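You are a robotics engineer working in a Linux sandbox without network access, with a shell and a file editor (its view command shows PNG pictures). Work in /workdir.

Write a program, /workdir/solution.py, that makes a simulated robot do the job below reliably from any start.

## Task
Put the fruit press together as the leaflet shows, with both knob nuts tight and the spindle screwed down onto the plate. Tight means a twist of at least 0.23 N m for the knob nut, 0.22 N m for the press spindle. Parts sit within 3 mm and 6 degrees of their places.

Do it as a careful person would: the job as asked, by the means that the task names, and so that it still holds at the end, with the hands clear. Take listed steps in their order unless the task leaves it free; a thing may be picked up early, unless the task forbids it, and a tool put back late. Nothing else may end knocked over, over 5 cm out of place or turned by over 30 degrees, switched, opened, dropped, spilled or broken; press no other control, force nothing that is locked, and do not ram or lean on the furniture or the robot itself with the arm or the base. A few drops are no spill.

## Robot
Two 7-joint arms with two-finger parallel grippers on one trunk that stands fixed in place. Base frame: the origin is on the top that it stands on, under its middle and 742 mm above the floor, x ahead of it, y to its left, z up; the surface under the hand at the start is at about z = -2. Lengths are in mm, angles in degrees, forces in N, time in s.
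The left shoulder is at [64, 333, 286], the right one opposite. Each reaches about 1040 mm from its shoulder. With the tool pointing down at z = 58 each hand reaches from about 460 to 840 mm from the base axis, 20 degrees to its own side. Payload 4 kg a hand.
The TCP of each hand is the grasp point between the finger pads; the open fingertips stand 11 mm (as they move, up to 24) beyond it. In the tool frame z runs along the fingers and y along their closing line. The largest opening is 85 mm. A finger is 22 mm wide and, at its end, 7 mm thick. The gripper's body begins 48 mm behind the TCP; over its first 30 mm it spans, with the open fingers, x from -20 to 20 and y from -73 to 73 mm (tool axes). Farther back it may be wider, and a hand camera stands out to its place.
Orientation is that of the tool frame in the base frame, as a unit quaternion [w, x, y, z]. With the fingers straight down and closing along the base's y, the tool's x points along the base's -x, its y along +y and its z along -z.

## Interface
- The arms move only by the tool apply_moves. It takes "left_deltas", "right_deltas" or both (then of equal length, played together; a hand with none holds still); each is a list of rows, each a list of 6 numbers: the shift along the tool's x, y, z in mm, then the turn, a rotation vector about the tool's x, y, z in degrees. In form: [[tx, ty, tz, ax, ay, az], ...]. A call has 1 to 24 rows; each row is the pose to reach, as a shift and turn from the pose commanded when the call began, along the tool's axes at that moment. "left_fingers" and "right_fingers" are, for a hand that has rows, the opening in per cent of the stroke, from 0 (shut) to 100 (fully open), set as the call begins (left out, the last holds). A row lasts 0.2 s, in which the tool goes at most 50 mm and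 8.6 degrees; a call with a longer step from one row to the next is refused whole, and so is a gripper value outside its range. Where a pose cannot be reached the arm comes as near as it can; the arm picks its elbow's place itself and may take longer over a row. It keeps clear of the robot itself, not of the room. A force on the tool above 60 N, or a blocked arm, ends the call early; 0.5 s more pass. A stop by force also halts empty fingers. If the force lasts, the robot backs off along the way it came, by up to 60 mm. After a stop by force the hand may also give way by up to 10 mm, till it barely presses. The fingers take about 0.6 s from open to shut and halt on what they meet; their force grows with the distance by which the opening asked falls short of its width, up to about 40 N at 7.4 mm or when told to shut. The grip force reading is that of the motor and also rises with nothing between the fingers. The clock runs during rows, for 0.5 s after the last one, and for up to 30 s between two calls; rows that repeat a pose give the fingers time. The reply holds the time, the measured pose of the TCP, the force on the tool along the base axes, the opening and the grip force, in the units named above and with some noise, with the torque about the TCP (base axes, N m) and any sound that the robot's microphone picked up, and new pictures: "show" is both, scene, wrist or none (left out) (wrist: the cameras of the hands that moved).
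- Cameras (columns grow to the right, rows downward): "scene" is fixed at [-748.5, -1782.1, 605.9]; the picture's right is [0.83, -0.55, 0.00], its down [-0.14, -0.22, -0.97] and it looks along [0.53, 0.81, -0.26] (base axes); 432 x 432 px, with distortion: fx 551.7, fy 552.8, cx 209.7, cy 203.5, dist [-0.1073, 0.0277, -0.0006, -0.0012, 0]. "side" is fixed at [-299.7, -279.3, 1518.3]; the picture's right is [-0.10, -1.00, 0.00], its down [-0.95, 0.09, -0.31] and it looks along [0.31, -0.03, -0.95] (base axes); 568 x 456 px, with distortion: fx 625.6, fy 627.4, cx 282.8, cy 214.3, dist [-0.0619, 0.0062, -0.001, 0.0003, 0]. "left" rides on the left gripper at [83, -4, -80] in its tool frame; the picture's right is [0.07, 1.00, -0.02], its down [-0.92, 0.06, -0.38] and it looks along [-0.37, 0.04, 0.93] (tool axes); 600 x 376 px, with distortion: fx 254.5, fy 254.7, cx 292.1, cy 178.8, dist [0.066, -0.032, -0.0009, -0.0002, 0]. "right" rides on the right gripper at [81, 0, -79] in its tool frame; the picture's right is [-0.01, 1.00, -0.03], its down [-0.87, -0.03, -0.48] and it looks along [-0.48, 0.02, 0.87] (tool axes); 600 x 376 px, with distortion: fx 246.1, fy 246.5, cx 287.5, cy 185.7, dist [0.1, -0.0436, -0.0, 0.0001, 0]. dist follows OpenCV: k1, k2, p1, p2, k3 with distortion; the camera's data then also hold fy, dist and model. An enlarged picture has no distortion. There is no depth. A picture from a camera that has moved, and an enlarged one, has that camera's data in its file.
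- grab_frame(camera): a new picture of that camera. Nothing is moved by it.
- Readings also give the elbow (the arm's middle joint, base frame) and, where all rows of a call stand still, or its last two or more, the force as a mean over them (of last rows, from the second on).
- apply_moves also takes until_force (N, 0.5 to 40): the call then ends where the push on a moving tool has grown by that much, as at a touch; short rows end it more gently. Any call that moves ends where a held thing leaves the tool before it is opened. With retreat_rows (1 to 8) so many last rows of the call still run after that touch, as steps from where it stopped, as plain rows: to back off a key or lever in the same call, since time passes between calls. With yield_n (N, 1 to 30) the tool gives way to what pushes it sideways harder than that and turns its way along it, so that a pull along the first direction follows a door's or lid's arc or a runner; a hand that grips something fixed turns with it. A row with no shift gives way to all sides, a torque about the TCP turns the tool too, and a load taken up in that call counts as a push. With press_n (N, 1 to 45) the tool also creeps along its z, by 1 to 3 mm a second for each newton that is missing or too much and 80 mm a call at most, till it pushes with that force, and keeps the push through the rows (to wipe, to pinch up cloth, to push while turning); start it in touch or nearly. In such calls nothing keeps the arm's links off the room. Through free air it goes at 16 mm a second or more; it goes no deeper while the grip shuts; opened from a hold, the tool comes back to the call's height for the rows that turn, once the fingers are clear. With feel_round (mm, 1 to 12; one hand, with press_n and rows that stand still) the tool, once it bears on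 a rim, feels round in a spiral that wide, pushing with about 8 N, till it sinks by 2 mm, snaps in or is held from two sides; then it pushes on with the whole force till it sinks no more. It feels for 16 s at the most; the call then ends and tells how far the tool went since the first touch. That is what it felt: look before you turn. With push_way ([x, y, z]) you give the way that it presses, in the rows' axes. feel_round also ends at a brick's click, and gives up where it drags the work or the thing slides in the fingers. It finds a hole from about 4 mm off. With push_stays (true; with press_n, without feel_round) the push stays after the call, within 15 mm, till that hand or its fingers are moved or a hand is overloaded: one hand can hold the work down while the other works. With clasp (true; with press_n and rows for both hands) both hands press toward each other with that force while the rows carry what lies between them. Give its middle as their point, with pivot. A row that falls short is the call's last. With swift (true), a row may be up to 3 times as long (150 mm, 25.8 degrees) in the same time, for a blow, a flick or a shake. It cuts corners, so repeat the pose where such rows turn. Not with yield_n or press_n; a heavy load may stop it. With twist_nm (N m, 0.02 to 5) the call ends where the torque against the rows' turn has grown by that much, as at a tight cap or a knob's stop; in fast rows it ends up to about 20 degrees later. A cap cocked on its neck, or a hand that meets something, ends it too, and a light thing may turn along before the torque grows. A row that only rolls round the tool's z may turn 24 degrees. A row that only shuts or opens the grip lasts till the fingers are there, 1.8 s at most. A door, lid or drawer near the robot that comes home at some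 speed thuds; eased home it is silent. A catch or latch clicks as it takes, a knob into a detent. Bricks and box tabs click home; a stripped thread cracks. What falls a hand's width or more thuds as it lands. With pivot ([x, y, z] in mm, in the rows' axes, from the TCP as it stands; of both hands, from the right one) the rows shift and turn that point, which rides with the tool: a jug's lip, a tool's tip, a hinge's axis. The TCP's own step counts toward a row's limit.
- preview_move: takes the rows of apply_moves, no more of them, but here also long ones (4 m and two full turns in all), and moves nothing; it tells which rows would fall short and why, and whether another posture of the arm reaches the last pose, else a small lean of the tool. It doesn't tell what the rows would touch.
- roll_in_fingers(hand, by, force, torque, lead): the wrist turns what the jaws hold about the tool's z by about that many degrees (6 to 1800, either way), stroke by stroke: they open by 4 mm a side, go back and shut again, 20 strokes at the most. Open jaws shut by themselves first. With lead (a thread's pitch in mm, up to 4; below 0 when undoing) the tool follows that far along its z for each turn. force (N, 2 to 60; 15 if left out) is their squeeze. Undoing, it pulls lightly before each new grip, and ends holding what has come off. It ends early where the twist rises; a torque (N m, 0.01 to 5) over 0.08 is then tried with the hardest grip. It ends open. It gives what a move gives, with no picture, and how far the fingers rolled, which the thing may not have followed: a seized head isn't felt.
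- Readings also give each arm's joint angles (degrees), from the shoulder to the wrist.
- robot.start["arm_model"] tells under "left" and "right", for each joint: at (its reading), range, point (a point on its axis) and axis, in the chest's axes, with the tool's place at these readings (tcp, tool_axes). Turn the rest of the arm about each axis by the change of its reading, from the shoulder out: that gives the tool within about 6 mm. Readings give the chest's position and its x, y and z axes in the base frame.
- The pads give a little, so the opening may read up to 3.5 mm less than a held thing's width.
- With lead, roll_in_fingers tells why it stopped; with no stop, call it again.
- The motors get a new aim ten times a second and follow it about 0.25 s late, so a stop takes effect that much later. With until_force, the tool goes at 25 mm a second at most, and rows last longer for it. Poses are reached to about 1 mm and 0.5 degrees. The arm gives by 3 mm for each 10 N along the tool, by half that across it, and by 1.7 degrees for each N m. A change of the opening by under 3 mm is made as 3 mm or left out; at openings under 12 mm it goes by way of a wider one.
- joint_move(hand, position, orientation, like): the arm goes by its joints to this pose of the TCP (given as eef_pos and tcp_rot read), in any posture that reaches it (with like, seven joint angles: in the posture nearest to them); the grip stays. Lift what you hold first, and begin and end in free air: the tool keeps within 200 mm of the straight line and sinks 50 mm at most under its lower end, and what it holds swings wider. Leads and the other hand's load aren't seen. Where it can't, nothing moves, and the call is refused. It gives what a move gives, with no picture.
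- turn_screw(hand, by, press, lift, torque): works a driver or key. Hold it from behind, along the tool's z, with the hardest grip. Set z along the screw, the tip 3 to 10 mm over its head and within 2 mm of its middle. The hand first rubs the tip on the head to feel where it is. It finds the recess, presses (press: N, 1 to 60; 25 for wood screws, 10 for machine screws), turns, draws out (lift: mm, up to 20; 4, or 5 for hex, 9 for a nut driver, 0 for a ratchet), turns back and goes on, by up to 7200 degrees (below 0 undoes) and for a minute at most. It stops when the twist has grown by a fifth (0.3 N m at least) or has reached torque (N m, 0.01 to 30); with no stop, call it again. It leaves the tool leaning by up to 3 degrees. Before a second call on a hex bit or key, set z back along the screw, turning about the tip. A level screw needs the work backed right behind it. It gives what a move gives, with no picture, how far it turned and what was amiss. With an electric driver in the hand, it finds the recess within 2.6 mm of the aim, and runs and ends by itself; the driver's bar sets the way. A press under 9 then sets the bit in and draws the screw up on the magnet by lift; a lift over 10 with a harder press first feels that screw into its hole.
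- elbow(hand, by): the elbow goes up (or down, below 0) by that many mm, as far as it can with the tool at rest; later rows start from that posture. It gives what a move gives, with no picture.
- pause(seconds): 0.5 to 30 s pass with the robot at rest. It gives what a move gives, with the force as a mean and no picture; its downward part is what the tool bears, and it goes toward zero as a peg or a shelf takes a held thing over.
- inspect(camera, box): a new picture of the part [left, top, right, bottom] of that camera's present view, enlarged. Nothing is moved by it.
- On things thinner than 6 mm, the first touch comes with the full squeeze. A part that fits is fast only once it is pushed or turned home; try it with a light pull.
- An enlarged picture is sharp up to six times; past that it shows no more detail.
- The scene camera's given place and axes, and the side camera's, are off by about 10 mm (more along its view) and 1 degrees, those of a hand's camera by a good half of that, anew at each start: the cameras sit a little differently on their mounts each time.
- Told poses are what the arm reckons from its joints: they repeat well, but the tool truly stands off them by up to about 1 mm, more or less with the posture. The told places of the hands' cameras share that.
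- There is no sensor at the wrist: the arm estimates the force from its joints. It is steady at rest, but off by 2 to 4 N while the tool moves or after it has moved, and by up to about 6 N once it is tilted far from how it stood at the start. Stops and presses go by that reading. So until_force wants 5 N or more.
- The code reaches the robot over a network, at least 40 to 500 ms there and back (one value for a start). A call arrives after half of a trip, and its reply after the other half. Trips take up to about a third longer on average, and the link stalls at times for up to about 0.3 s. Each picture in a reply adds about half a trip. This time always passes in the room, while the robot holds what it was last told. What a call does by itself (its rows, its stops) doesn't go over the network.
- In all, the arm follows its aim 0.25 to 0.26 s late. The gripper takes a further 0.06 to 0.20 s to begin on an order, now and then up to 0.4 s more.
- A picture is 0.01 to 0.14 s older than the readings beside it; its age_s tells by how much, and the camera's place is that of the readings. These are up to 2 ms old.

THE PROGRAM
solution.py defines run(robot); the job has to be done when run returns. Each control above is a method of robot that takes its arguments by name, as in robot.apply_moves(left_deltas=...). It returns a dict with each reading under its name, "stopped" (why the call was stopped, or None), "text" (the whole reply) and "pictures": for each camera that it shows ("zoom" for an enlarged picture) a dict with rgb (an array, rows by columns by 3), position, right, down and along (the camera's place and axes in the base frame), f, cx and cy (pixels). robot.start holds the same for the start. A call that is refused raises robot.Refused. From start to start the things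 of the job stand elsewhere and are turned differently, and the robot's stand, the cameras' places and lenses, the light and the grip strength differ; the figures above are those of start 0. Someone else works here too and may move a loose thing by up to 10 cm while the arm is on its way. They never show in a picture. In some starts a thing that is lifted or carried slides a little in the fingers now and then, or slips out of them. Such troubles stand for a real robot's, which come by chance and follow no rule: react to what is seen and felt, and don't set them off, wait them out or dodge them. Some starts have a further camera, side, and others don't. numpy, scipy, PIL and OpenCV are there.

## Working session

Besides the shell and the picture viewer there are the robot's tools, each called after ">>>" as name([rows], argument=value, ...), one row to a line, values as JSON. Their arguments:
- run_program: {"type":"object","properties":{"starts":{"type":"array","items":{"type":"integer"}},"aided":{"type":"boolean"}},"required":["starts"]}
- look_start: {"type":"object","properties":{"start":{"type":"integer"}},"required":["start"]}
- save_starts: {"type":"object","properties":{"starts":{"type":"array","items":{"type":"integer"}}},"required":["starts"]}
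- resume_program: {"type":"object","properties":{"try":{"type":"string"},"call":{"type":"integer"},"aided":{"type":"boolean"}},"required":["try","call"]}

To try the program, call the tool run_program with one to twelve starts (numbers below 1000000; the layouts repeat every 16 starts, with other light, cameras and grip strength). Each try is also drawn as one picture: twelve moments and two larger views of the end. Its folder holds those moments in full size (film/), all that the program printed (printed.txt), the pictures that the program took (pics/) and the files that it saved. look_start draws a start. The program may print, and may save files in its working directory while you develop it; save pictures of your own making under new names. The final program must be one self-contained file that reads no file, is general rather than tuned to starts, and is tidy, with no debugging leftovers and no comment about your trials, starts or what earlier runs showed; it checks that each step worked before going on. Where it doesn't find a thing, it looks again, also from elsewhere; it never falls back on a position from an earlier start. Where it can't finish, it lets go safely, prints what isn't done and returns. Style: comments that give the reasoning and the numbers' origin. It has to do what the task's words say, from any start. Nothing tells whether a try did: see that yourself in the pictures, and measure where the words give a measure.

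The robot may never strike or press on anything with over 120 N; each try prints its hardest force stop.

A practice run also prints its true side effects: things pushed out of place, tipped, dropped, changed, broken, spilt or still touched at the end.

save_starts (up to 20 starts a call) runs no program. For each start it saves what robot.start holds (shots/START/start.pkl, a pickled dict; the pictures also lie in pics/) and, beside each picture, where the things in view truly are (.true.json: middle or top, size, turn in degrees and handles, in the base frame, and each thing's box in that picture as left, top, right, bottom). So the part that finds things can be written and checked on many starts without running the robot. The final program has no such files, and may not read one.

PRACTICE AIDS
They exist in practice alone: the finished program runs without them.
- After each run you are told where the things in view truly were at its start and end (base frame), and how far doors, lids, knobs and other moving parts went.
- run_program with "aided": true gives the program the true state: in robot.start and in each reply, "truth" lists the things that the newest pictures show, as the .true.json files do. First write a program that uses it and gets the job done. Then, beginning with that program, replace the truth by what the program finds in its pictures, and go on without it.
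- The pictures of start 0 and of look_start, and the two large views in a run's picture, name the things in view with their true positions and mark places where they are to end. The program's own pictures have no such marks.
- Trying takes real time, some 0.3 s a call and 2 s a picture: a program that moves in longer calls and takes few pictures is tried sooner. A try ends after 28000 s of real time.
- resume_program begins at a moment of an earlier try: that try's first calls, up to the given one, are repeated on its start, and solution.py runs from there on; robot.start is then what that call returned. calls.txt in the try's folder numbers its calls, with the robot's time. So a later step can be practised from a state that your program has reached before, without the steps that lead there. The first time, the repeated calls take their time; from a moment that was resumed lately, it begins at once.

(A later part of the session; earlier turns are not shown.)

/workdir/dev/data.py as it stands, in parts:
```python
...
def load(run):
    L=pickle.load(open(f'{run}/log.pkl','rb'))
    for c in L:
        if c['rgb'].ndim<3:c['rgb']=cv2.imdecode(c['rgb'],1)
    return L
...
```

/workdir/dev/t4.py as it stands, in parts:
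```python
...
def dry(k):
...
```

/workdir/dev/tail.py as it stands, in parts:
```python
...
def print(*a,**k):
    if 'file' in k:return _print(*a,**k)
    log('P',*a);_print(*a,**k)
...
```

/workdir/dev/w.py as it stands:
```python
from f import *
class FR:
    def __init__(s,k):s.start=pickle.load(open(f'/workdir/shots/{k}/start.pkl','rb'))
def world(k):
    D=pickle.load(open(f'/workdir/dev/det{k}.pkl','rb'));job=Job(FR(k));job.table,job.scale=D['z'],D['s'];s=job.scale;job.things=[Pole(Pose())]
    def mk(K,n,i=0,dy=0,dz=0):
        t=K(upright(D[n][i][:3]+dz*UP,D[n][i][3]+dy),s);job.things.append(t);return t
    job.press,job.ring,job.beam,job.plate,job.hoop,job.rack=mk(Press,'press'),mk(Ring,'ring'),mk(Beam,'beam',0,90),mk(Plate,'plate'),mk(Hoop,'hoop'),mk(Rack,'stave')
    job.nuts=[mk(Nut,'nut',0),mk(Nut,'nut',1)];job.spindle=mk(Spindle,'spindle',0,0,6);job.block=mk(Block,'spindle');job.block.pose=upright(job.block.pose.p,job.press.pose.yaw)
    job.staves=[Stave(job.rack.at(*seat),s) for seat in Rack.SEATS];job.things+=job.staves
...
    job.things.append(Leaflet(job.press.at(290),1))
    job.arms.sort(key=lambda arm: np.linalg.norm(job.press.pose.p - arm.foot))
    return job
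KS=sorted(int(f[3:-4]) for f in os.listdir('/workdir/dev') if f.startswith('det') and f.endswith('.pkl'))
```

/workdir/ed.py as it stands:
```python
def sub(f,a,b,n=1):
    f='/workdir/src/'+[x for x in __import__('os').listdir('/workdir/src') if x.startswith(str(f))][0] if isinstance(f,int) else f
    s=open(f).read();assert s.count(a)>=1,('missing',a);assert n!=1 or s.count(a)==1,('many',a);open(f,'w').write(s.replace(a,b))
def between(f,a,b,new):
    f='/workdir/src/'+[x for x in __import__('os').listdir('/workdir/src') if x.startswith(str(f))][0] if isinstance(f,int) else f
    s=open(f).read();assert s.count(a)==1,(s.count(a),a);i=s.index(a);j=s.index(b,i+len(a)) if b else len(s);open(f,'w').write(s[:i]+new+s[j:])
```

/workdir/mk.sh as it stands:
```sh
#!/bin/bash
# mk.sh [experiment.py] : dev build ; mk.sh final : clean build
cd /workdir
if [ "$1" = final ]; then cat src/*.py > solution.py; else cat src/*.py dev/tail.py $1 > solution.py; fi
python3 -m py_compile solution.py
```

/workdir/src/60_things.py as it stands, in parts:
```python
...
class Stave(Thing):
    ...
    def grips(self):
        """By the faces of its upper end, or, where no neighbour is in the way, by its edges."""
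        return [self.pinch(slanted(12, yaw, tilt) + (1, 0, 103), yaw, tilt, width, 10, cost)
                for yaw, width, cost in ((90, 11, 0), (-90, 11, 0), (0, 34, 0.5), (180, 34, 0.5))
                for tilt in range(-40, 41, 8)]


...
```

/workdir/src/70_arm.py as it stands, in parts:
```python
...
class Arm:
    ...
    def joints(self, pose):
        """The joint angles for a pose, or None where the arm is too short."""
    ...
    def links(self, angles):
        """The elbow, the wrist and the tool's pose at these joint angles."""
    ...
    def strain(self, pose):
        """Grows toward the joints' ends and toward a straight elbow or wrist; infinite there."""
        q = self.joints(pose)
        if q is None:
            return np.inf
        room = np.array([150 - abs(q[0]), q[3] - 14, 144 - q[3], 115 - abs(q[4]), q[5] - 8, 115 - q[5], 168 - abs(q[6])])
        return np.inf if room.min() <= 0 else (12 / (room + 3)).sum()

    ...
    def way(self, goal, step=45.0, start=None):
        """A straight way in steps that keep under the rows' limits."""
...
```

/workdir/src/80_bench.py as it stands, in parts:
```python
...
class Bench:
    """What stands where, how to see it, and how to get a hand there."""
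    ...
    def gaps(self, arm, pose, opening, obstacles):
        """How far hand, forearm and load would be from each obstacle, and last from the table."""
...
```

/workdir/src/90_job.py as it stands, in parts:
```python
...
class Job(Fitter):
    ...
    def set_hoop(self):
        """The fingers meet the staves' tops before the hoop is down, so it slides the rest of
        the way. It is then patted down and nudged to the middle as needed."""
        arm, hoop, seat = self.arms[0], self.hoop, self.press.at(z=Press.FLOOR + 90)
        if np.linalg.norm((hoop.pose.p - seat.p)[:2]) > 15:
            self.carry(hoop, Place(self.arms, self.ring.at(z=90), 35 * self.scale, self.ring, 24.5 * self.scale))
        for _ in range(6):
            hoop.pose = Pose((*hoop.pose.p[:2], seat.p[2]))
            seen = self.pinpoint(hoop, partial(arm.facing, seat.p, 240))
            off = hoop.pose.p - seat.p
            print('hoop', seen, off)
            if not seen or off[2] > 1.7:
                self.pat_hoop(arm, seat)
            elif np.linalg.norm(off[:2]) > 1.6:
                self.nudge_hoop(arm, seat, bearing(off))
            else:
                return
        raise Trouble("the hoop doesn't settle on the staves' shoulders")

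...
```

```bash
    while steps and job.work(*steps[0]):
        del steps[0]
    job.recover()
    print("Not done: " + ", ".join(name for name, _ in steps) if steps else "The press is put together and tight.")
EOF
python3 - <<'EOF'
from ed import *
sub(80,'before, after = arm.opening, opening or arm.opening','before, after = arm.opening, arm.opening if opening is None else opening')
sub(90,'arm.roll(-(arm.aim.yaw - thing.pose.yaw) % 360 * -1, step)','arm.roll(30 - (thing.pose.yaw - arm.aim.yaw + 30) % 360, step)')
f='/workdir/dev/tail.py'
sub(f,'def _m(self,arm,thing,spread,reach,frame=None,view=None,**k):','def _m(self,arm,thing,spread,reach,frame=None,**k):')
sub(f,'_measure(self,arm,thing,spread,reach,frame,view,**k)','_measure(self,arm,thing,spread,reach,frame,**k)')
sub(f,"_LAST.update(x=x,sup=sup[0],o=trace(x,views[0]),v=views[0])","_LAST.update(x=x,sup=sup[0],o=trace(x,views[0]),v=views[0],all=[(v,trace(x,v),u) for v,u in zip(views,sup)])")
sub(f,'_run=run\n','''_pin=Bench.pinpoint
def _p(self,thing,stance):
    _LAST.clear();r=_pin(self,thing,stance);S=[]
    for v,o,u in _LAST.get('all',[]):
        _N[0]+=1;im=v.rgb[:,:,::-1].copy();S.append(weakest(v,o,u))
        for p,w in zip(v.project(o[:,:3]),u):
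            if abs(p).max()<5000:cv2.circle(im,tuple(np.round(p*16).astype(int).tolist()),16,(0,255,0) if w>0 else (0,0,255),-1,cv2.LINE_AA,4)
        cv2.putText(im,f'{_N[0]} {S[-1]:.2f}',(5,22),0,0.7,(0,255,255),2);cv2.imwrite(f'f{_N[0]:03d}.jpg',im)
        rgb=v.rgb;v.rgb=cv2.imencode('.jpg',rgb[:,:,::-1],[1,97,cv2.IMWRITE_JPEG_SAMPLING_FACTOR,cv2.IMWRITE_JPEG_SAMPLING_FACTOR_444])[1]
        with open('fits.pkl','ab') as f:_dump(dict(n=_N[0],view=v,things=self.things,thing=thing,opening=85,pin=True,held=False,pose=thing.pose,seen=S[-1],truth=list(_TR)),f)
        v.rgb=rgb
    log('  pin',_N[0],thing.name,np.array(S),'x',_LAST.get('x'),'at',thing.pose.p);return r
Bench.pinpoint=_p
_work=Job.work
def _w(self,name,step):
    checkpoint(self,name.split(' ',1)[1].replace(' ','') if name.startswith('the') else name.replace(' ',''));log('STEP',name);return _work(self,name,step)
Job.work=_w
def finish(job,first,last=99):
    steps=job.steps()[first:last]
    while steps and job.work(*steps[0]):del steps[0]
    job.recover();print('left',[n for n,_ in steps])
_run=run
''')
sub('/workdir/dev/w.py',"    job.things.append(Leaflet","    job.spread=[t.pose.p for t in job.things[1:]]\n    job.chart=Chart([],(-160,-950),(900,950))\n    job.things.append(Leaflet")
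sub('/workdir/dev/w.py',"s=job.scale\n","s=job.scale;job.things=[Pole(Pose())]\n")
EOF
cat > dev/t4.py <<'EOF'
from w import *
import sys
def dry(k):
    job=world(k);out=[];t0=time.time()
    def take(thing,plan):
        a=plan.arm;g=plan.grip
        job.travel(a,(thing.pose@g.pose).raised(70),g.opening)
        out.append(f"{thing.name.split()[-1][:5]}:{'MH'[job.arms.index(a)]}{plan.cost:.0f}/{np.degrees(np.arcsin(g.pose.R[2,0])):.0f}"+('e' if thing.name=='stave' and g.width>20 else ''))
        a.go(thing.pose@g.pose,opening=g.width);a.load,a.grip,a.hold,thing.stood=thing,g,g.pose.inverse(),thing.pose;a.go(a.aim.raised(thing.rise+30))
    def put(a,place):
        job.travel(a,place.pose.raised(place.gate+25)@a.grip.pose);t=a.load
        a.go(place.pose.raised(place.short).spun(-place.stroke)@a.grip.pose);a.load=None;t.pose=place.pose;a.go(a.aim.raised(70),opening=a.grip.opening)
        if place.gate==0:out.append(f'(->{place.pose.p[:2].round()})')
    for a in job.arms:
        def go(goal,step=0,opening=None,a=a,**k):
            a.pose=a.aim=goal;a.angles=a.joints(goal)
            if opening is not None:a.opening=opening
            if a.load:a.load.pose=goal@a.hold
        a.go=a.swing=go;a.go(a.station(0))
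    job.take,job.put=take,put
    job.confirm=lambda *a:True
    def pin(thing,stance):
        arm=job.arms[0];c=np.array([job.effort(arm,stance(y),STROKE,0,job.obstacles(arm)) for y in range(0,360,15)]);c=c[:12]+c[12:];out.append(f'pin{c.min():.0f}')
        for y in (0,180):job.travel(arm,stance(15*c.argmin()+y),85)
        return True
    job.pinpoint=pin
    def tighten(thing,seat):
        arm=job.arms[0];g=min(thing.grips(),key=lambda grip:(grip.cost,abs(grip.pose.yaw)));az=bearing(thing.pose.p-arm.foot)
        job.travel(arm,(upright(thing.pose.p,az+90)@g.pose).raised(38),g.opening)
        out.append('T%.0f'%max(job.effort(arm,upright((*thing.pose.p[:2],seat),az+a)@g.pose,g.opening,70,job.obstacles(arm,thing)) for a in range(-110,151,20)));thing.pose=upright((*thing.pose.p[:2],seat))
    job.tighten=tighten
    import data;data.print=lambda *a:None
    for n,s in [('posts',job.gauge_posts)]+job.steps()[1:]:
        try:s()
        except Trouble as e:out.append(f'<<{n}: {e}>>');job.arms[0].load=job.arms[1].load=None
    print(k,' '.join(out),round(time.time()-t0),flush=True)
if __name__=='__main__':
    for k in [int(a) for a in sys.argv[1:]] or KS:dry(k)
EOF
head -12 dev/data.py; (python3 dev/t4.py 0 1 2 3 4 5 6 > /tmp/a.txt 2>&1 &  python3 dev/t4.py 7 8 9 11 12 13 14 > /tmp/b.txt 2>&1; wait); cat /tmp/a.txt /tmp/b.txt
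```

```text
import glob,pickle,os,sys,json,time
src=''.join(open(f).read() for f in sorted(glob.glob('/workdir/src/*.py')))
exec(compile(src,'src','exec'))
sys.path.append('/workdir')
from mont import mont
np.set_printoptions(suppress=True,precision=2,linewidth=200)
def load(run):
    L=pickle.load(open(f'{run}/log.pkl','rb'))
    for c in L:
        if c['rgb'].ndim<3:c['rgb']=cv2.imdecode(c['rgb'],1)
    return L
SUR={int(r.split('start')[1]):r for r in glob.glob('/workdir/runs/00[89]_start*')}
Traceback (most recent call last):
  File "/workdir/dev/t4.py", line 38, in <module>
    for k in [int(a) for a in sys.argv[1:]] or KS:dry(k)
                                                  ~~~^^^
  File "/workdir/dev/t4.py", line 34, in dry
    try:s()
        ~^^
  File "src", line 1475, in gauge_posts
  File "src", line 1178, in travel
  File "src", line 1178, in travel
  File "src", line 1178, in travel
  [Previous line repeated 992 more times]
  File "src", line 891, in station
  File "src", line 398, in hand_axes
RecursionError: maximum recursion depth exceeded
Traceback (most recent call last):
  File "/workdir/dev/t4.py", line 38, in <module>
    for k in [int(a) for a in sys.argv[1:]] or KS:dry(k)
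                                                  ~~~^^^
  File "/workdir/dev/t4.py", line 34, in dry
    try:s()
        ~^^
  File "src", line 1475, in gauge_posts
  File "src", line 1178, in travel
  File "src", line 1178, in travel
  File "src", line 1178, in travel
  [Previous line repeated 992 more times]
  File "src", line 891, in station
  File "src", line 398, in hand_axes
RecursionError: maximum recursion depth exceeded
```

```bash
cd /workdir && sed -i 's/    job.take,job.put=take,put/    job.take,job.put=take,put;job.arms[1].park()/' dev/t4.py && (python3 dev/t4.py 0 1 2 3 4 5 6 > /tmp/a.txt 2>&1 &  python3 dev/t4.py 7 8 9 11 12 13 14 > /tmp/b.txt 2>&1; wait); cat /tmp/a.txt /tmp/b.txt
```

```text
0 pin3 pin3 ring:M12/10 stave:M11/-24 stave:M12/-32 stave:M11/-32 stave:M10/-16 stave:M9/0 stave:M10/-8 stave:M11/-8 stave:M12/-16 hoop:M11/0 pin3 plate:M10/0 pin3 beam:M10/-10 nut:M5/0 T6 nut:M5/0 T6 spind:M3/0 T2 9
1 pin2 pin2 ring:M7/0 stave:M5/0 stave:M11/-32 stave:M9/-32 stave:M7/-8 stave:M8/0 stave:M8/0 stave:M7/0 stave:M7/0 hoop:M10/0 pin3 plate:M7/0 pin3 beam:M8/-20 nut:M4/0 T5 nut:M4/0 T5 spind:M3/0 T2 12
2 pin2 pin2 ring:M7/5 stave:M6/0 stave:M13/-40 stave:M11/-32 stave:M6/0 stave:M6/0 stave:M7/0 stave:M7/0 stave:M8/0 hoop:M10/0 pin3 plate:M8/0 pin3 beam:M10/-20 nut:M4/0 T6 nut:M4/0 T6 spind:M4/0 T2 14
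3 pin3 pin3 ring:M8/0 stave:M7/-8 stave:M11/-32 stave:M11/-32 stave:M8/-16 stave:M8/0 stave:M8/0 stave:M7/0 stave:M8/0 hoop:M10/0 pin3 plate:M8/0 pin3 beam:M7/-10 nut:M4/0 T6 nut:M4/0 T6 spind:M3/0 T2 11
4 pin3 pin3 ring:M8/5 stave:M7/0 stave:M12/-32 stave:M10/-32 stave:M8/0 stave:M8/0 stave:M8/0 stave:M8/0 stave:M6/0 hoop:M11/0 pin3 plate:M9/0 pin3 beam:H12/0 (->[176.  42.]) beam:M7/0 nut:M7/-20 T6 nut:M8/-30 T6 spind:M3/0 T2 14
5 pin2 pin2 ring:M9/0 stave:M11/-24 stave:M15/-40 stave:M11/-40 stave:M10/-16 stave:M11/-8 stave:M10/-8 stave:M8/0 <<stave 8: the left hand has no clear way>> hoop:M7/0 pin3 plate:M7/0 pin3 beam:M6/0 nut:M5/0 T6 nut:M8/-20 T6 spind:M3/0 T2 9
6 pin3 pin3 ring:M24/0 stave:M7/0 stave:M12/-32 stave:M10/-32 stave:M9/-8 stave:M8/0 stave:M8/0 stave:M8/0 stave:M8/0 hoop:M11/0 pin3 plate:M10/0 pin3 beam:M9/-20 nut:M5/0 T6 nut:M4/0 T6 spind:M3/0 T2 13
7 pin2 pin2 ring:M7/5 stave:M10/-16 stave:M12/-32 stave:M12/-24e stave:M9/-24 stave:M11/-8 stave:M10/-8 stave:M8/0 stave:M7/0 hoop:M11/0 pin3 plate:M8/0 pin3 beam:M9/0 nut:M5/0 T6 nut:M5/0 T6 spind:M3/0 T2 9
8 pin3 pin2 ring:M7/5 stave:M12/-24 stave:M9/-16e stave:M12/-32 stave:M8/-8e stave:M8/0 stave:M9/0 stave:M7/0 stave:M9/0 hoop:M11/0 pin3 plate:M9/0 pin3 beam:M8/0 nut:M5/10 T6 nut:M4/0 T6 spind:M3/0 T2 9
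9 pin3 pin2 ring:M6/0 stave:M9/-16 stave:M11/-32 stave:M14/-32 stave:M8/-16 stave:M10/-8 stave:M9/-8 stave:M7/0 stave:M7/0 hoop:M10/0 pin3 plate:M8/0 pin3 beam:M6/0 nut:M4/0 T6 nut:M5/0 T6 spind:M3/0 T2 9
11 pin2 pin2 ring:M6/-10 (->[256. 154.]) ring:M7/5 stave:M8/0 stave:M12/-40 stave:M13/-32 stave:M8/-16 stave:M10/0 stave:M7/0 stave:M10/0 stave:H13/0 hoop:M11/0 pin3 plate:M11/10 pin3 beam:M6/0 nut:M6/-10 T6 nut:H14/-40 (->[176.  74.]) nut:M4/0 T6 spind:M3/0 T2 17
12 pin2 pin3 ring:M7/5 stave:M6/0 stave:M12/-32 stave:M10/-32 stave:M7/-8 stave:M8/0 stave:M8/0 stave:M7/0 stave:M7/0 hoop:M10/0 pin3 plate:M8/0 pin3 beam:H15/0 (->[176.  74.]) beam:M6/0 nut:M5/0 T6 nut:M11/-30 T6 spind:M2/0 T2 15
13 pin2 pin2 ring:M7/5 stave:M12/-24 stave:M18/-32 stave:M13/-40 stave:M8/-16 stave:M12/-16 stave:H13/0 stave:M9/-8 stave:M7/-32e stave:H13/0 hoop:M11/0 pin2 plate:M8/0 pin2 beam:M6/0 nut:M4/0 T6 nut:M4/0 T5 spind:M6/-16 T2 11
14 pin2 pin3 ring:M8/5 stave:M6/0 stave:M12/-32 stave:M11/-32 stave:M6/0 stave:M7/0 stave:M7/0 stave:M8/0 stave:M6/0 hoop:M11/0 pin3 plate:M9/0 pin3 beam:M12/-20 nut:M6/10 T6 nut:M10/-30 T6 spind:M3/0 T2 12
```

```bash
cd /workdir && cat > dev/t5.py <<'EOF'
import t4,sys,traceback
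from t4 import *
_tr=Bench.travel
def tr(self,arm,goal,opening=None):
    try:_tr(self,arm,goal,opening)
    except Trouble:
        print(arm.name,self.arms.index(arm),arm.aim.p,arm.angles,goal.p,arm.joints(goal),arm.load,arm.strain(goal))
        tb=sys.exc_info()[2]
        while tb.tb_next:tb=tb.tb_next
        L=tb.tb_frame.f_locals;print(L['ends'],L['gaps'],L['first'].p,L['last'].p)
        for pull,extra in product((0,.5,1),range(0,181,60)):
            first,last=(L['lifted'](p,self.table+170+L['hang']+extra,pull) for p in (arm.aim,goal))
            a,b=arm.joints(first),arm.joints(last);ac=[arm.links(q)[2] for q in np.linspace(a,b,40)]
            G=np.array([self.gaps(arm,p,arm.opening,L['obstacles']) for p in ac]).min(0);print(pull,extra,G.min(),type((L['obstacles']+[0])[G.argmin()]).__name__,L['room'](arm.way(first,20),20),L['room'](arm.way(goal,20,last),20))
        raise
Bench.travel=tr
dry(int(sys.argv[1]))
EOF
python3 dev/t5.py 5
```

```text
left 1 [372. 330. 400.] [-0.   -0.31  0.   89.82  0.   90.49 -0.  ] [ 192.25 -359.12  176.16] [79.14 68.03  0.   14.24  0.   97.72  4.86] None 4.847068341412334
[19.    7.37] [40.   -6.14 33.36] [372. 330. 400.] [118.8   23.59 365.03]
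0 0 -10.681549248918998 ParkedArm 40.0 3.1535167322363264
0 60 -15.489751482645318 ParkedArm 40.0 -4.3662709536865805
0 120 -15.118084921255459 ParkedArm 40.0 -6.0522751190234345
0 180 2.5206571628157377 ParkedArm 40.0 -5.950678174787797
0.5 0 40.0 Pole 40.0 -5.742552362975701
0.5 60 40.0 Pole 40.0 -6.0715638007688995
0.5 120 40.0 Pole 40.0 -6.024125588364839
0.5 180 40.0 Pole 40.0 -5.9672091980554
1 0 33.35771414658103 Pole 40.0 -5.742552362975729
1 60 33.357714146580975 Pole 40.0 -5.742552362975729
1 120 33.357714146581 Pole 40.0 -5.967209198055414
1 180 33.35771414658103 Pole 40.0 -6.071563800768885
5 pin2 pin2 ring:M9/0 stave:M11/-24 stave:M15/-40 stave:M11/-40 stave:M10/-16 stave:M11/-8 stave:M10/-8 stave:M8/0 <<stave 8: the left hand has no clear way>> hoop:M7/0 pin3 plate:M7/0 pin3 beam:M6/0 nut:M5/0 T6 nut:M8/-20 T6 spind:M3/0 T2 9
```

```bash
cd /workdir && python3 - <<'EOF'
from ed import *
sub(60,'for tilt in range(-40, 41, 8)]','for tilt in range(-48, 49, 8)]')
sub('/workdir/dev/t4.py',"""        try:s()
        except Trouble as e:out.append(f'<<{n}: {e}>>');job.arms[0].load=job.arms[1].load=None""","""        for _ in range(6):
            try:s();break
            except Trouble as e:
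                out.append(f'<<{n}: {e}>>')
                for a in job.arms:
                    if a.load:a.load.pose=a.load.stood;a.load=None""")
EOF
python3 dev/t4.py 5 13; ./mk.sh
```

```text
5 pin2 pin2 ring:M9/0 stave:M11/-24 stave:M15/-40 stave:M11/-40 stave:M10/-16 stave:M11/-8 stave:M10/-8 stave:M8/0 <<stave 8: the left hand has no clear way>> <<stave 8: the left hand has no clear way>> <<stave 8: the left hand has no clear way>> <<stave 8: the left hand has no clear way>> <<stave 8: the left hand has no clear way>> <<stave 8: the left hand has no clear way>> hoop:M7/0 pin3 plate:M7/0 pin3 beam:M6/0 nut:M5/0 T6 nut:M8/-20 T6 spind:M3/0 T2 13
13 pin2 pin2 ring:M7/5 stave:M12/-24 stave:M21/-48 stave:M13/-24e stave:M8/-16 stave:M12/-16 stave:H13/0 stave:M9/-8 stave:H14/0 hoop:M11/0 pin2 plate:M8/0 pin2 beam:M6/0 nut:M4/0 T6 nut:M4/0 T5 spind:M6/-16 T2 11
```

>>> run_program(starts=[1,2], aided=true)

```text
start 1: the program ran to its end; ended at 906 s after 421 calls; force stops 0; side effects: none; picture: runs/024_start1/film.png
truly, at the start (base frame, mm): stave ring middle [388.0, 478.0, 9.0], turned -101.0 degrees; stave middle [185.0, 157.0, 60.0], turned 84.0 degrees; stave middle [180.0, 108.0, 60.0], turned 84.0 degrees; stave middle [174.0, 58.0, 60.0], turned 84.0 degrees; stave middle [169.0, 8.0, 60.0], turned 84.0 degrees; stave middle [247.0, 151.0, 60.0], turned -93.0 degrees; stave middle [242.0, 101.0, 60.0], turned -96.0 degrees; stave middle [236.0, 51.0, 60.0], turned -96.0 degrees; stave middle [231.0, 2.0, 60.0], turned -96.0 degrees; iron hoop middle [260.0, -170.0, 9.0], turned -117.0 degrees; pressing plate middle [465.0, 614.0, 49.0], turned -110.0 degrees; cross beam middle [213.0, 472.0, 13.0], turned -93.0 degrees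; knob nut middle [272.0, 742.0, 7.0], turned -132.0 degrees; knob nut middle [356.0, 618.0, 7.0], turned -106.0 degrees; press spindle middle [447.0, -36.0, 51.0], turned 121.0 degrees; spindle block middle [447.0, -35.0, 18.0], turned -115.0 degrees
truly, at the end (base frame, mm): stave ring middle [406.0, 220.0, 35.0], turned -101.0 degrees; stave middle [185.0, 157.0, 60.0], turned 84.0 degrees; stave middle [180.0, 108.0, 60.0], turned 84.0 degrees; stave middle [115.0, 6.0, 5.0], turned 10.0 degrees; stave middle [549.0, 107.0, 5.0], turned 28.0 degrees; stave middle [449.0, 211.0, 87.0], turned -101.0 degrees; stave middle [242.0, 101.0, 60.0], turned -96.0 degrees; stave middle [236.0, 51.0, 60.0], turned -96.0 degrees; stave middle [406.0, 276.0, 87.0], turned -12.0 degrees; iron hoop middle [260.0, -170.0, 9.0], turned -117.0 degrees; pressing plate middle [465.0, 614.0, 49.0], turned -110.0 degrees; cross beam middle [213.0, 472.0, 13.0], turned -93.0 degrees; knob nut middle [272.0, 742.0, 7.0], turned -132.0 degrees; knob nut middle [356.0, 618.0, 7.0], turned -106.0 degrees; press spindle middle [447.0, -37.0, 51.0], turned 122.0 degrees; stave rack middle [208.0, 79.0, 8.0], turned -96.0 degrees
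studs [374.71 122.17 198.85] [412.34 324.1  198.88] -0.6888718404885026 -2.966485393166062 0.9965891318395792
Trouble with stave 3: the stave doesn't go in
While backing off: the left hand did not arrive (out of reach)
Trouble with stave 3: the stave is nowhere to be seen
While backing off: it found no way there; nothing moved
Trouble with stave 3: the stave is nowhere to be seen
Trouble with stave 3: the stave had to be looked for
Trouble with stave 3: the left hand did not arrive (out of reach)
While backing off: the left hand did not arrive (out of reach)
Trouble with stave 3: the stave is nowhere to be seen
Not done: stave 3, stave 4, stave 5, stave 6, stave 7, stave 8, the hoop, the plate, the beam, knob nut 1, knob nut 2, the spindle

start 2: the program ran to its end; ended at 2911 s after 1038 calls; force stops 0; side effects: none; picture: runs/024_start2/film.png
truly, at the start (base frame, mm): stave ring middle [361.0, 482.0, 10.0], turned -93.0 degrees; stave middle [199.0, 136.0, 59.0], turned 47.0 degrees; stave middle [166.0, 101.0, 59.0], turned 47.0 degrees; stave middle [133.0, 66.0, 59.0], turned 50.0 degrees; stave middle [100.0, 31.0, 59.0], turned 42.0 degrees; stave middle [242.0, 95.0, 59.0], turned -133.0 degrees; stave middle [209.0, 60.0, 59.0], turned -133.0 degrees; stave middle [176.0, 25.0, 59.0], turned -133.0 degrees; stave middle [144.0, -10.0, 59.0], turned -133.0 degrees; iron hoop middle [334.0, -195.0, 9.0], turned -114.0 degrees; pressing plate middle [521.0, 636.0, 48.0], turned -102.0 degrees; cross beam middle [194.0, 442.0, 14.0], turned -97.0 degrees; knob nut middle [238.0, 705.0, 8.0], turned -90.0 degrees; knob nut middle [430.0, 670.0, 8.0], turned -83.0 degrees; press spindle middle [498.0, -45.0, 51.0], turned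 33.0 degrees; spindle block middle [498.0, -45.0, 19.0], turned -115.0 degrees
truly, at the end (base frame, mm): stave ring middle [396.0, 212.0, 35.0], turned -100.0 degrees; stave middle [395.0, 264.0, 85.0], turned -11.0 degrees; stave middle [356.0, 256.0, 85.0], turned 35.0 degrees; stave middle [335.0, 223.0, 85.0], turned 81.0 degrees; stave middle [345.0, 185.0, 85.0], turned 125.0 degrees; stave middle [377.0, 166.0, 86.0], turned 170.0 degrees; stave middle [414.0, 172.0, 85.0], turned -145.0 degrees; stave middle [435.0, 205.0, 85.0], turned -100.0 degrees; stave middle [427.0, 243.0, 85.0], turned -55.0 degrees; iron hoop middle [381.0, 216.0, 118.0], turned -84.0 degrees; pressing plate middle [521.0, 636.0, 48.0], turned -102.0 degrees; cross beam middle [194.0, 442.0, 14.0], turned -97.0 degrees; knob nut middle [238.0, 705.0, 8.0], turned -90.0 degrees; knob nut middle [430.0, 670.0, 8.0], turned -83.0 degrees; press spindle middle [498.0, -45.0, 51.0], turned 33.0 degrees; spindle block middle [498.0, -45.0, 19.0], turned -115.0 degrees
pat [-0.48 -0.27  1.19]
pat [ 0.66  0.11 -0.21]
hoop False [-1.19  4.85  0.  ]
pat [ 0.36  0.07 -3.41]
pat [ 0.01  0.17 -3.01]
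pat [-0.48 -0.27  1.29]
pat [ 1.06 -0.09 -0.21]
hoop False [-1.19  4.85  0.  ]
pat [-0.14 -0.23 -3.01]
pat [ 0.31  0.17 -3.51]
pat [ 0.12 -0.77  1.99]
pat [-0.04  0.21 -0.21]
hoop False [-1.19  4.85  0.  ]
pat [-0.04  0.17 -3.01]
pat [ 0.31 -0.33 -3.01]
pat [-0.18 -0.87  0.09]
pat [ 0.06 -0.89 -0.51]
hoop False [-1.19  4.85  0.  ]
pat [ 0.06 -0.03 -3.31]
pat [-0.19  0.07 -3.11]
pat [-0.08 -0.77  1.19]
pat [-0.04 -0.09 -0.61]
hoop False [-1.19  4.85  0.  ]
pat [ 0.16  0.07 -3.21]
pat [ 0.01 -0.13 -2.71]
pat [-0.48 -0.37  1.59]
pat [ 0.56 -0.09 -0.31]
Trouble with the hoop: the hoop doesn't settle on the staves' shoulders
hoop False [-1.19  4.85  0.  ]
pat [-0.04 -0.23 -3.21]
pat [ 0.01  0.17 -3.11]
pat [-0.38 -0.17  1.79]
pat [ 0.16 -0.29 -0.21]
hoop False [-1.19  4.85  0.  ]
pat [ 0.26 -0.03 -2.91]
pat [-0.09  0.37 -3.51]
pat [-0.58 -0.97  0.99]
pat [ 0.46  0.51 -0.31]
hoop False [-1.19  4.85  0.  ]
pat [ 0.36  0.07 -3.21]
pat [ 0.11  0.27 -2.91]
pat [-0.28 -0.97  0.29]
pat [ 0.06  0.71 -0.31]
hoop False [-1.19  4.85  0.  ]
pat [ 0.16 -0.23 -3.21]
pat [ 0.11  0.07 -2.81]
pat [-0.58 -1.17  0.49]
pat [ 1.06  1.01 -0.31]
hoop False [-1.19  4.85  0.  ]
pat [-0.24 -0.03 -3.31]
pat [-0.49 -0.23 -3.31]
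pat [-0.68 -0.77  0.29]
pat [ 1.16  0.51 -0.11]
hoop False [-1.19  4.85  0.  ]
pat [-0.04  0.27 -3.11]
pat [ 0.11 -0.03 -3.11]
pat [-0.38 -0.77  0.49]
pat [ 0.26 -0.49 -0.71]
Trouble with the hoop: the hoop doesn't settle on the staves' shoulders
hoop False [-1.19  4.85  0.  ]
pat [-0.14  0.07 -3.51]
pat [ 0.11  0.07 -3.51]
pat [-0.08 -0.77  1.19]
pat [ 0.06  0.41 -0.31]
hoop False [-1.19  4.85  0.  ]
pat [ 0.06  0.27 -3.11]
pat [ 0.11  0.57 -2.71]
pat [-0.68 -0.87  0.59]
pat [ 0.26  0.31 -0.21]
hoop False [-1.19  4.85  0.  ]
pat [-0.04 -0.03 -3.51]
pat [ 0.01 -0.43 -2.81]
pat [-0.58 -1.07  0.59]
pat [ 1.06  0.61 -0.21]
hoop False [-1.19  4.85  0.  ]
pat [-0.14  0.07 -3.71]
pat [-0.19  0.17 -3.41]
pat [-0.18 -0.77  0.99]
pat [ 0.86  0.21 -0.21]
hoop False [-1.19  4.85  0.  ]
pat [ 0.26  0.17 -3.41]
pat [-0.09 -0.13 -3.61]
pat [-0.18 -0.87  0.19]
pat [ 0.16 -0.39 -0.31]
hoop False [-1.19  4.85  0.  ]
pat [-0.24  0.17 -3.51]
pat [ 0.11  0.07 -3.81]
pat [-0.58 -0.47  1.09]
pat [ 0.46 -0.19 -0.41]
Trouble with the hoop: the hoop doesn't settle on the staves' shoulders
Not done: the hoop, the plate, the beam, knob nut 1, knob nut 2, the spindle
```

```bash
cd /workdir; tail -1 runs/024_start1/log.txt; tail -1 runs/024_start2/log.txt; grep -v "^\[[0-9]* [0-9]*s\]     " runs/024_start1/log.txt | cut -c1-200 | head -110
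```

```text
[420 905s] real 765 cpu 106
[1038 2910s] real 2017 cpu 58
[0 0s] CHECKPOINT findingtheparts 0
[0 0s] STEP finding the parts
[31 114s]   fit 1 press base  0.72 364 x [-0.63  0.8  -0.27  0.    0.    1.35] at [393.56 222.91  -3.24] yaw -10.7 lean 0.0
[37 130s]   pin 3 post's stud [0.74 0.5 ] x [0.2  0.53 1.78 0.08 0.07] at [374.71 122.17 198.85]
[43 146s]   pin 5 post's stud [0.8  0.85] x [-0.26 -0.09  1.81 -0.14  0.08] at [412.34 324.1  198.88]
[43 146s] P studs [374.71 122.17 198.85] [412.34 324.1  198.88] -0.6888718404885026 -2.966485393166062 0.9965891318395792
[43 146s] CHECKPOINT stavering 43
[43 146s] STEP the stave ring
[43 146s] TAKE stave ring [378.   480.    -2.97] left cost 6.8 grip [  0.   -11.96  31.33] yaw 90 tilt 0
[47 159s]   fit 6 stave ring  0.98 252 x [-0.96 -0.38  0.36  0.    0.    0.66] at [376.98 479.82  -2.61] yaw -11.3 lean 0.0
[49 162s]   fit 7 stave ring  0.98 238 x [0.2  0.47 0.14 0.   0.   0.01] at [377.28 480.25  -2.47] yaw -11.3 lean 0.0
[53 169s]   fit 8 stave ring HELD 0.94 216 x [-0.27 -0.55 -0.37 -0.09 -0.17  0.35] at [376.57 479.61  52.77] yaw -11.7 lean 0.2
[57 178s]   fit 9 stave ring HELD 0.93 212 x [ 0.28 -0.21  0.28  0.03 -0.03  0.  ] at [393.16 223.52  67.8 ] yaw -10.5 lean 0.2
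[59 180s]   fit 10 stave ring HELD 0.93 209 x [ 0.01  0.17  0.01 -0.14  0.03  0.04] at [393.18 223.51  47.79] yaw -10.6 lean 0.2
[62 186s]   fit 11 stave ring HELD 0.92 212 x [ 0.1   0.1  -0.09 -0.03 -0.14  0.05] at [394.39 222.53  23.55] yaw -10.6 lean 0.3
[65 190s]   fit 12 stave ring  0.98 251 x [ 1.17 -0.51 -0.95  0.    0.   -0.  ] at [394.58 222.42  23.51] yaw -10.6 lean 0.0
[65 190s] CHECKPOINT stave1 65
[65 190s] STEP stave 1
[65 190s] TAKE stave [243.27 149.45   1.02] left cost 5.5 grip [  1.     0.   115.09] yaw -90 tilt 0
[69 209s]   fit 13 stave  0.80 204 x [0.33 1.35 0.06 0.   0.   2.51] at [243.74 150.76   1.08] yaw -3.5 lean 0.0
[71 212s]   fit 14 stave  0.81 200 x [ 0.02  0.09 -0.04  0.    0.   -0.1 ] at [243.76 150.85   1.04] yaw -3.6 lean 0.0
[75 219s]   fit 15 stave HELD 0.69 212 x [-0.4  -0.36 -0.26 -0.04  0.34  0.11] at [243.95 151.24  61.59] yaw -3.7 lean 0.3
[79 228s]   fit 16 stave HELD 0.68 205 x [-0.48  0.03 -0.05  0.08  0.07  0.07] at [445.41 212.77  71.04] yaw -10.6 lean 0.2
[81 230s]   fit 17 stave ring  0.95 239 x [-0.35  0.22 -0.2   0.    0.   -0.1 ] at [394.28 222.7   23.31] yaw -10.7 lean 0.0
[82 230s]   fit 18 stave HELD 0.67 203 x [ 0.15  0.08 -0.01  0.02  0.02 -0.  ] at [445.14 212.69  50.45] yaw -10.6 lean 0.3
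[84 234s]   fit 19 stave HELD 0.84 205 x [ 0.09 -0.04  0.25 -0.08 -0.11 -0.06] at [445.9  212.33  28.1 ] yaw -10.7 lean 0.2
[87 238s]   fit 20 stave  0.67 229 x [ 0.84 -0.8  -0.03  0.    0.   -0.09] at [445.88 212.1   28.26] yaw -10.8 lean 0.0
[87 238s] CHECKPOINT stave2 87
[87 238s] STEP stave 2
[87 238s] TAKE stave [227.64   0.78   1.02] left cost 10.4 grip [  1.    -6.59 113.2 ] yaw -90 tilt -32
[91 247s]   fit 21 stave  0.76 229 x [-0.2   1.8   0.23  0.    0.   -0.64] at [227.63   2.59   1.25] yaw -6.6 lean 0.0
[93 250s]   fit 22 stave  0.67 229 x [-0.09  0.07  0.16  0.    0.    0.01] at [227.54   2.67   1.41] yaw -6.6 lean 0.0
[97 257s]   fit 23 stave HELD 0.53 196 x [ 0.1   0.   -0.24 -0.03 -0.2   0.49] at [226.63   2.8   61.47] yaw -7.0 lean 0.5
[101 267s]   fit 24 stave HELD 0.64 212 x [-0.25 -0.4   0.06 -0.14 -0.14  0.21] at [404.07 273.62  70.9 ] yaw 79.0 lean 0.0
[103 269s]   fit 25 stave ring  0.88 151 x [ 0.03 -0.77  0.31  0.    0.   -0.9 ] at [394.17 221.93  23.62] yaw -11.6 lean 0.0
[104 269s]   fit 26 stave HELD 0.72 216 x [-0.44 -0.02 -0.17 -0.05  0.46 -0.06] at [403.98 273.63  50.79] yaw 79.1 lean 0.5
[110 281s]   fit 27 stave HELD 0.77 201 x [ 0.16 -0.02  0.45 -0.02  0.02 -0.13] at [404.59 272.56  28.42] yaw 78.1 lean 0.5
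[113 285s]   fit 28 stave  0.78 235 x [ 0.14  0.06 -0.2   0.    0.   -0.41] at [404.59 272.85  28.41] yaw 77.7 lean 0.0
[113 285s] CHECKPOINT stave3 113
[113 285s] STEP stave 3
[113 285s] TAKE stave [172.73   6.55   1.02] left cost 9.9 grip [  1.     8.   112.18] yaw 90 tilt -40
[117 293s]   fit 29 stave  0.67 206 x [ 0.93 -1.95  0.34  0.    0.   -0.26] at [172.01   8.59   1.36] yaw 173.7 lean 0.0
[119 296s]   fit 30 stave  0.51 223 x [0.09 0.03 0.26 0.   0.   0.05] at [171.92   8.57   1.62] yaw 173.8 lean 0.0
[123 303s]   fit 31 stave HELD 0.59 163 x [-0.66  0.01 -0.98  0.12  0.37 -0.14] at [171.74   7.68  63.61] yaw 173.8 lean 0.4
[127 313s]   fit 32 stave HELD 0.46 164 x [-0.63  0.01 -0.46  0.01  0.4   0.16] at [383.99 171.06  72.02] yaw -101.8 lean 0.4
[129 316s]   fit 33 stave ring  0.81 143 x [ 0.53 -0.09 -0.21  0.    0.   -0.34] at [394.67 221.74  23.41] yaw -12.0 lean 0.0
[130 316s]   fit 34 stave HELD 0.53 166 x [-0.12 -0.17 -0.18  0.05  0.35  0.15] at [384.36 171.03  50.6 ] yaw -101.9 lean 0.4
[134 321s]   fit 35 stave ring  0.80 142 x [ 0.03 -0.02 -0.06  0.    0.   -0.03] at [394.69 221.71  23.35] yaw -12.0 lean 0.0
[135 321s]   fit 36 stave HELD 0.42 168 x [-0.18  0.09 -0.17  0.09  0.79  0.09] at [386.16 170.47  50.66] yaw -102.1 lean 1.4
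[139 327s]   fit 37 stave ring  0.78 143 x [0.04 0.04 0.01 0.   0.   0.01] at [394.74 221.73  23.36] yaw -12.0 lean 0.0
[140 327s]   fit 38 stave HELD 0.39 172 x [-0.09 -0.08  0.11  0.08  0.09  0.11] at [383.38 171.1   50.43] yaw -102.2 lean 0.1
[141 327s]   fit 39 stave HELD 0.38 177 x [-0.26  0.01  0.05  0.11  0.38  0.06] at [383.79 171.03  50.6 ] yaw -102.2 lean 0.2
[147 337s]   fit 40 stave ring  0.82 144 x [-0.2   0.06  0.02  0.    0.   -0.01] at [394.55 221.83  23.39] yaw -12.0 lean 0.0
[148 337s]   fit 41 stave HELD 0.43 169 x [ 0.03 -0.03  0.18  0.12  0.14  0.08] at [383.64 171.23  49.83] yaw -101.9 lean 0.5
[152 343s]   fit 42 stave ring  0.76 143 x [ 0.08 -0.11  0.05  0.    0.   -0.04] at [394.6  221.71  23.44] yaw -12.0 lean 0.0
[153 343s]   fit 43 stave HELD 0.47 182 x [-0.2   0.03 -0.2   0.16  0.3  -0.12] at [383.84 171.16  50.68] yaw -102.1 lean 0.4
[159 352s]   fit 44 stave ring  0.77 143 x [ 0.11  0.04 -0.16  0.    0.    0.04] at [394.72 221.72  23.28] yaw -12.0 lean 0.0
[160 352s]   fit 45 stave HELD 0.44 169 x [-0.04 -0.2   0.13  0.09 -0.02  0.12] at [383.63 171.07  50.42] yaw -102.3 lean 0.3
[161 355s] P Trouble with stave 3: the stave doesn't go in
[164 362s] P While backing off: the left hand did not arrive (out of reach)
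[164 362s] TAKE stave [356.8  184.89 227.02] left cost 7.7 grip [  2.57  -0.   113.87] yaw 180 tilt 8
[168 370s]   fit 46 stave HELD 0.11 189 x [0.22 0.51 0.54 0.   0.   2.56] at [371.17 259.67 334.34] yaw -10.1 lean 49.9
[172 381s]   fit 47 stave HELD 0.03 292 x [ 3.33 -0.68  0.04  0.    0.   -0.16] at [357.41  38.33  -3.62] yaw -141.7 lean 72.3
[173 381s]   fit 48 stave HELD 0.08 236 x [ 2.    0.85 -0.02  0.    0.   -4.62] at [292.18  17.84  -2.17] yaw -179.1 lean 72.3
[177 396s]   fit 49 stave HELD 0.00 249 x [-1.15 -0.31  0.    0.    0.    0.34] at [1033.96  287.17   -3.1 ] yaw 70.0 lean 27.0
[178 396s]   fit 50 stave HELD 0.07 158 x [-6.28 -0.78 -0.    0.    0.   -1.48] at [474.77 262.64  -3.27] yaw -103.6 lean 27.0
[182 414s]   fit 51 stave HELD 0.05 259 x [1.73 0.1  0.01 0.   0.   0.11] at [481.09 396.26  -2.89] yaw 10.3 lean 57.1
[183 414s]   fit 52 stave HELD 0.03 248 x [ 2.7  -3.07  0.1   0.    0.   -1.93] at [450.59 387.75  -5.5 ] yaw 29.2 lean 57.1
[187 420s]   fit 53 stave HELD 0.13 263 x [ 0.24 -1.35  0.02  0.    0.   -7.04] at [383.39  95.09  -4.09] yaw -109.8 lean 57.2
[188 420s]   fit 54 stave HELD 0.00 167 x [-0.27  0.06 -0.01  0.    0.    0.4 ] at [241.91 203.16  -2.92] yaw -1.8 lean 57.2
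[193 438s]   fit 55 stave HELD 0.12 227 x [-0.9  -0.05 -0.06  0.    0.   -0.69] at [328.22 476.35  -3.03] yaw -82.4 lean 57.2
[194 438s]   fit 56 stave HELD 0.08 239 x [-0.6   3.65 -0.29  0.    0.    3.27] at [405.92 507.82  -0.05] yaw -148.2 lean 57.2
[198 444s]   fit 57 stave HELD 0.10 272 x [-0.47 -2.52  0.06  0.    0.   -2.41] at [186.37 378.3   -5.04] yaw 168.6 lean 56.9
[199 444s]   fit 58 stave HELD 0.05 290 x [ 3.86 -0.07 -0.    0.    0.   -1.47] at [229.95 375.83  -3.06] yaw -162.9 lean 56.9
[204 457s]   fit 59 stave HELD 0.04 206 x [-9.66  1.82 -0.1   0.    0.    0.99] at [517.87   5.2   -1.37] yaw -29.4 lean 56.9
[205 457s]   fit 60 stave HELD 0.17 172 x [ 0.85  1.24 -0.03  0.    0.    0.54] at [636.75  93.1   -1.95] yaw -57.6 lean 56.9
[209 467s]   fit 61 stave HELD 0.01 76 x [ 0.63  0.46  0.    0.    0.   -1.85] at [176.29 -15.05  -2.59] yaw 177.1 lean 57.0
[210 467s]   fit 62 stave HELD 0.03 53 x [ 1.1   0.05  0.01  0.    0.   -1.04] at [230.   149.39  -2.94] yaw 9.5 lean 57.0
[215 483s]   fit 63 stave HELD 0.10 260 x [ 0.84 -1.7   0.06  0.    0.    0.31] at [394.98 544.67  -4.37] yaw 141.9 lean 57.1
[216 483s]   fit 64 stave HELD 0.03 239 x [ 0.41 -2.68  0.07  0.    0.   -0.62] at [442.81 518.94  -5.19] yaw 173.4 lean 57.1
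[220 494s]   fit 65 stave HELD 0.02 232 x [-1.3   0.29  0.05  0.    0.    1.88] at [271.45  -2.43  -2.68] yaw 170.9 lean 57.1
[221 494s]   fit 66 stave HELD 0.00 0 x None at [ -43.8  -276.09   -2.97] yaw -94.1 lean 57.1
[226 506s]   fit 67 stave HELD 0.06 301 x [ 1.3   5.95 -0.14  0.    0.   -1.54] at [269.81 639.68   1.93] yaw -178.9 lean 57.0
[227 506s]   fit 68 stave HELD 0.05 301 x [ 0.75  4.98 -0.11  0.    0.   -3.  ] at [229.26 650.79   1.14] yaw 156.3 lean 57.0
[227 506s] P Trouble with stave 3: the stave is nowhere to be seen
[230 518s]   REFUSED joint_move it found no way there; nothing moved
[230 518s] P While backing off: it found no way there; nothing moved
[230 518s] TAKE stave [469.78 328.4  304.57] left cost 8.1 grip [  2.57  -0.   113.87] yaw 180 tilt 8
[233 527s]   fit 69 stave HELD 0.12 189 x [-2.24  2.65 -0.26  0.    0.   -0.66] at [435.71 385.08 431.08] yaw -2.5 lean 76.1
[237 538s]   fit 70 stave HELD 0.07 251 x [-2.87 -1.48  0.04  0.    0.    1.78] at [391.94 717.32  -4.33] yaw -17.4 lean 72.3
[238 538s]   fit 71 stave HELD 0.06 303 x [ 1.74  4.64 -0.1   0.    0.   -0.2 ] at [350.46 724.6    1.4 ] yaw 6.0 lean 72.3
[242 552s]   fit 72 stave HELD 0.09 228 x [ 0.38  0.66  0.    0.    0.   -4.23] at [885.91 458.73  -2.82] yaw 93.2 lean 12.2
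[243 552s]   fit 73 stave HELD 0.06 307 x [-0.03 -5.2  -0.06  0.    0.    2.79] at [937.58 461.82  -4.13] yaw -79.9 lean 12.2
[247 559s]   fit 74 stave HELD 0.03 245 x [-1.98 -0.84  0.08  0.    0.   -3.34] at [352.48 459.04  -3.6 ] yaw -11.7 lean 57.0
[248 559s]   fit 75 stave HELD 0.08 251 x [-0.31  2.28 -0.16  0.    0.   -0.34] at [423.67 520.38  -1.14] yaw -138.1 lean 57.0
[253 576s]   fit 76 stave HELD 0.04 259 x [ 1.69  0.06  0.02  0.    0.   -0.67] at [462.51 392.46  -2.92] yaw 21.4 lean 57.1
[254 576s]   fit 77 stave HELD 0.07 259 x [-0.18  0.81 -0.01  0.    0.    4.12] at [565.08 240.29  -2.29] yaw -36.0 lean 57.1
[258 590s]   fit 78 stave HELD 0.02 238 x [-1.9  -1.69  0.03  0.    0.    1.9 ] at [445.6  517.79  -4.35] yaw 174.9 lean 57.0
[259 590s]   fit 79 stave HELD 0.07 246 x [ 0.5  -1.49  0.04  0.    0.    1.77] at [401.67 540.02  -4.19] yaw 146.8 lean 57.0
[263 598s]   fit 80 stave HELD 0.11 301 x [-0.19  0.41 -0.    0.    0.   -0.96] at [265.28 388.48  -2.62] yaw -142.7 lean 57.3
[264 598s]   fit 81 stave HELD 0.05 283 x [ 3.07  0.58  0.03  0.    0.   -1.82] at [230.16 375.32  -2.49] yaw -163.1 lean 57.3
[268 614s]   fit 82 stave HELD 0.02 165 x [-4.35 -0.9   0.02  0.    0.    0.58] at [245.26 202.11  -3.69] yaw -5.8 lean 57.1
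[269 614s]   fit 83 stave HELD 0.03 128 x [-7.19  1.79 -0.03  0.    0.   -7.66] at [232.67   0.4   -1.45] yaw 169.7 lean 57.1
[274 631s]   fit 84 stave HELD 0.05 301 x [-0.28  3.3  -0.08  0.    0.   -0.72] at [196.39 675.92  -0.24] yaw 133.5 lean 57.1
[275 631s]   fit 85 stave HELD 0.06 301 x [ 0.27  3.53 -0.08  0.    0.   -2.76] at [171.57 747.7   -0.05] yaw 88.4 lean 57.1
[280 642s]   fit 86 stave HELD 0.15 173 x [ 0.49 -0.34  0.    0.    0.    1.36] at [634.24  99.77  -3.26] yaw -53.3 lean 57.2
[281 642s]   fit 87 stave HELD 0.15 259 x [-1.97 -2.48  0.03  0.    0.   -2.08] at [477.98 175.13  -5.02] yaw -7.2 lean 57.2
[285 652s]   fit 88 stave HELD 0.02 74 x [-2.    0.13 -0.02  0.    0.    3.64] at [172.72 -13.94  -2.85] yaw 176.0 lean 56.9
[286 652s]   fit 89 stave HELD 0.20 46 x [-0.98 -2.48  0.02  0.    0.    1.75] at [249.7  149.03  -5.03] yaw -1.1 lean 56.9
[290 660s]   fit 90 stave HELD 0.01 232 x [-1.55  0.18  0.04  0.    0.    1.95] at [271.62  -2.21  -2.78] yaw 171.1 lean 56.9
```

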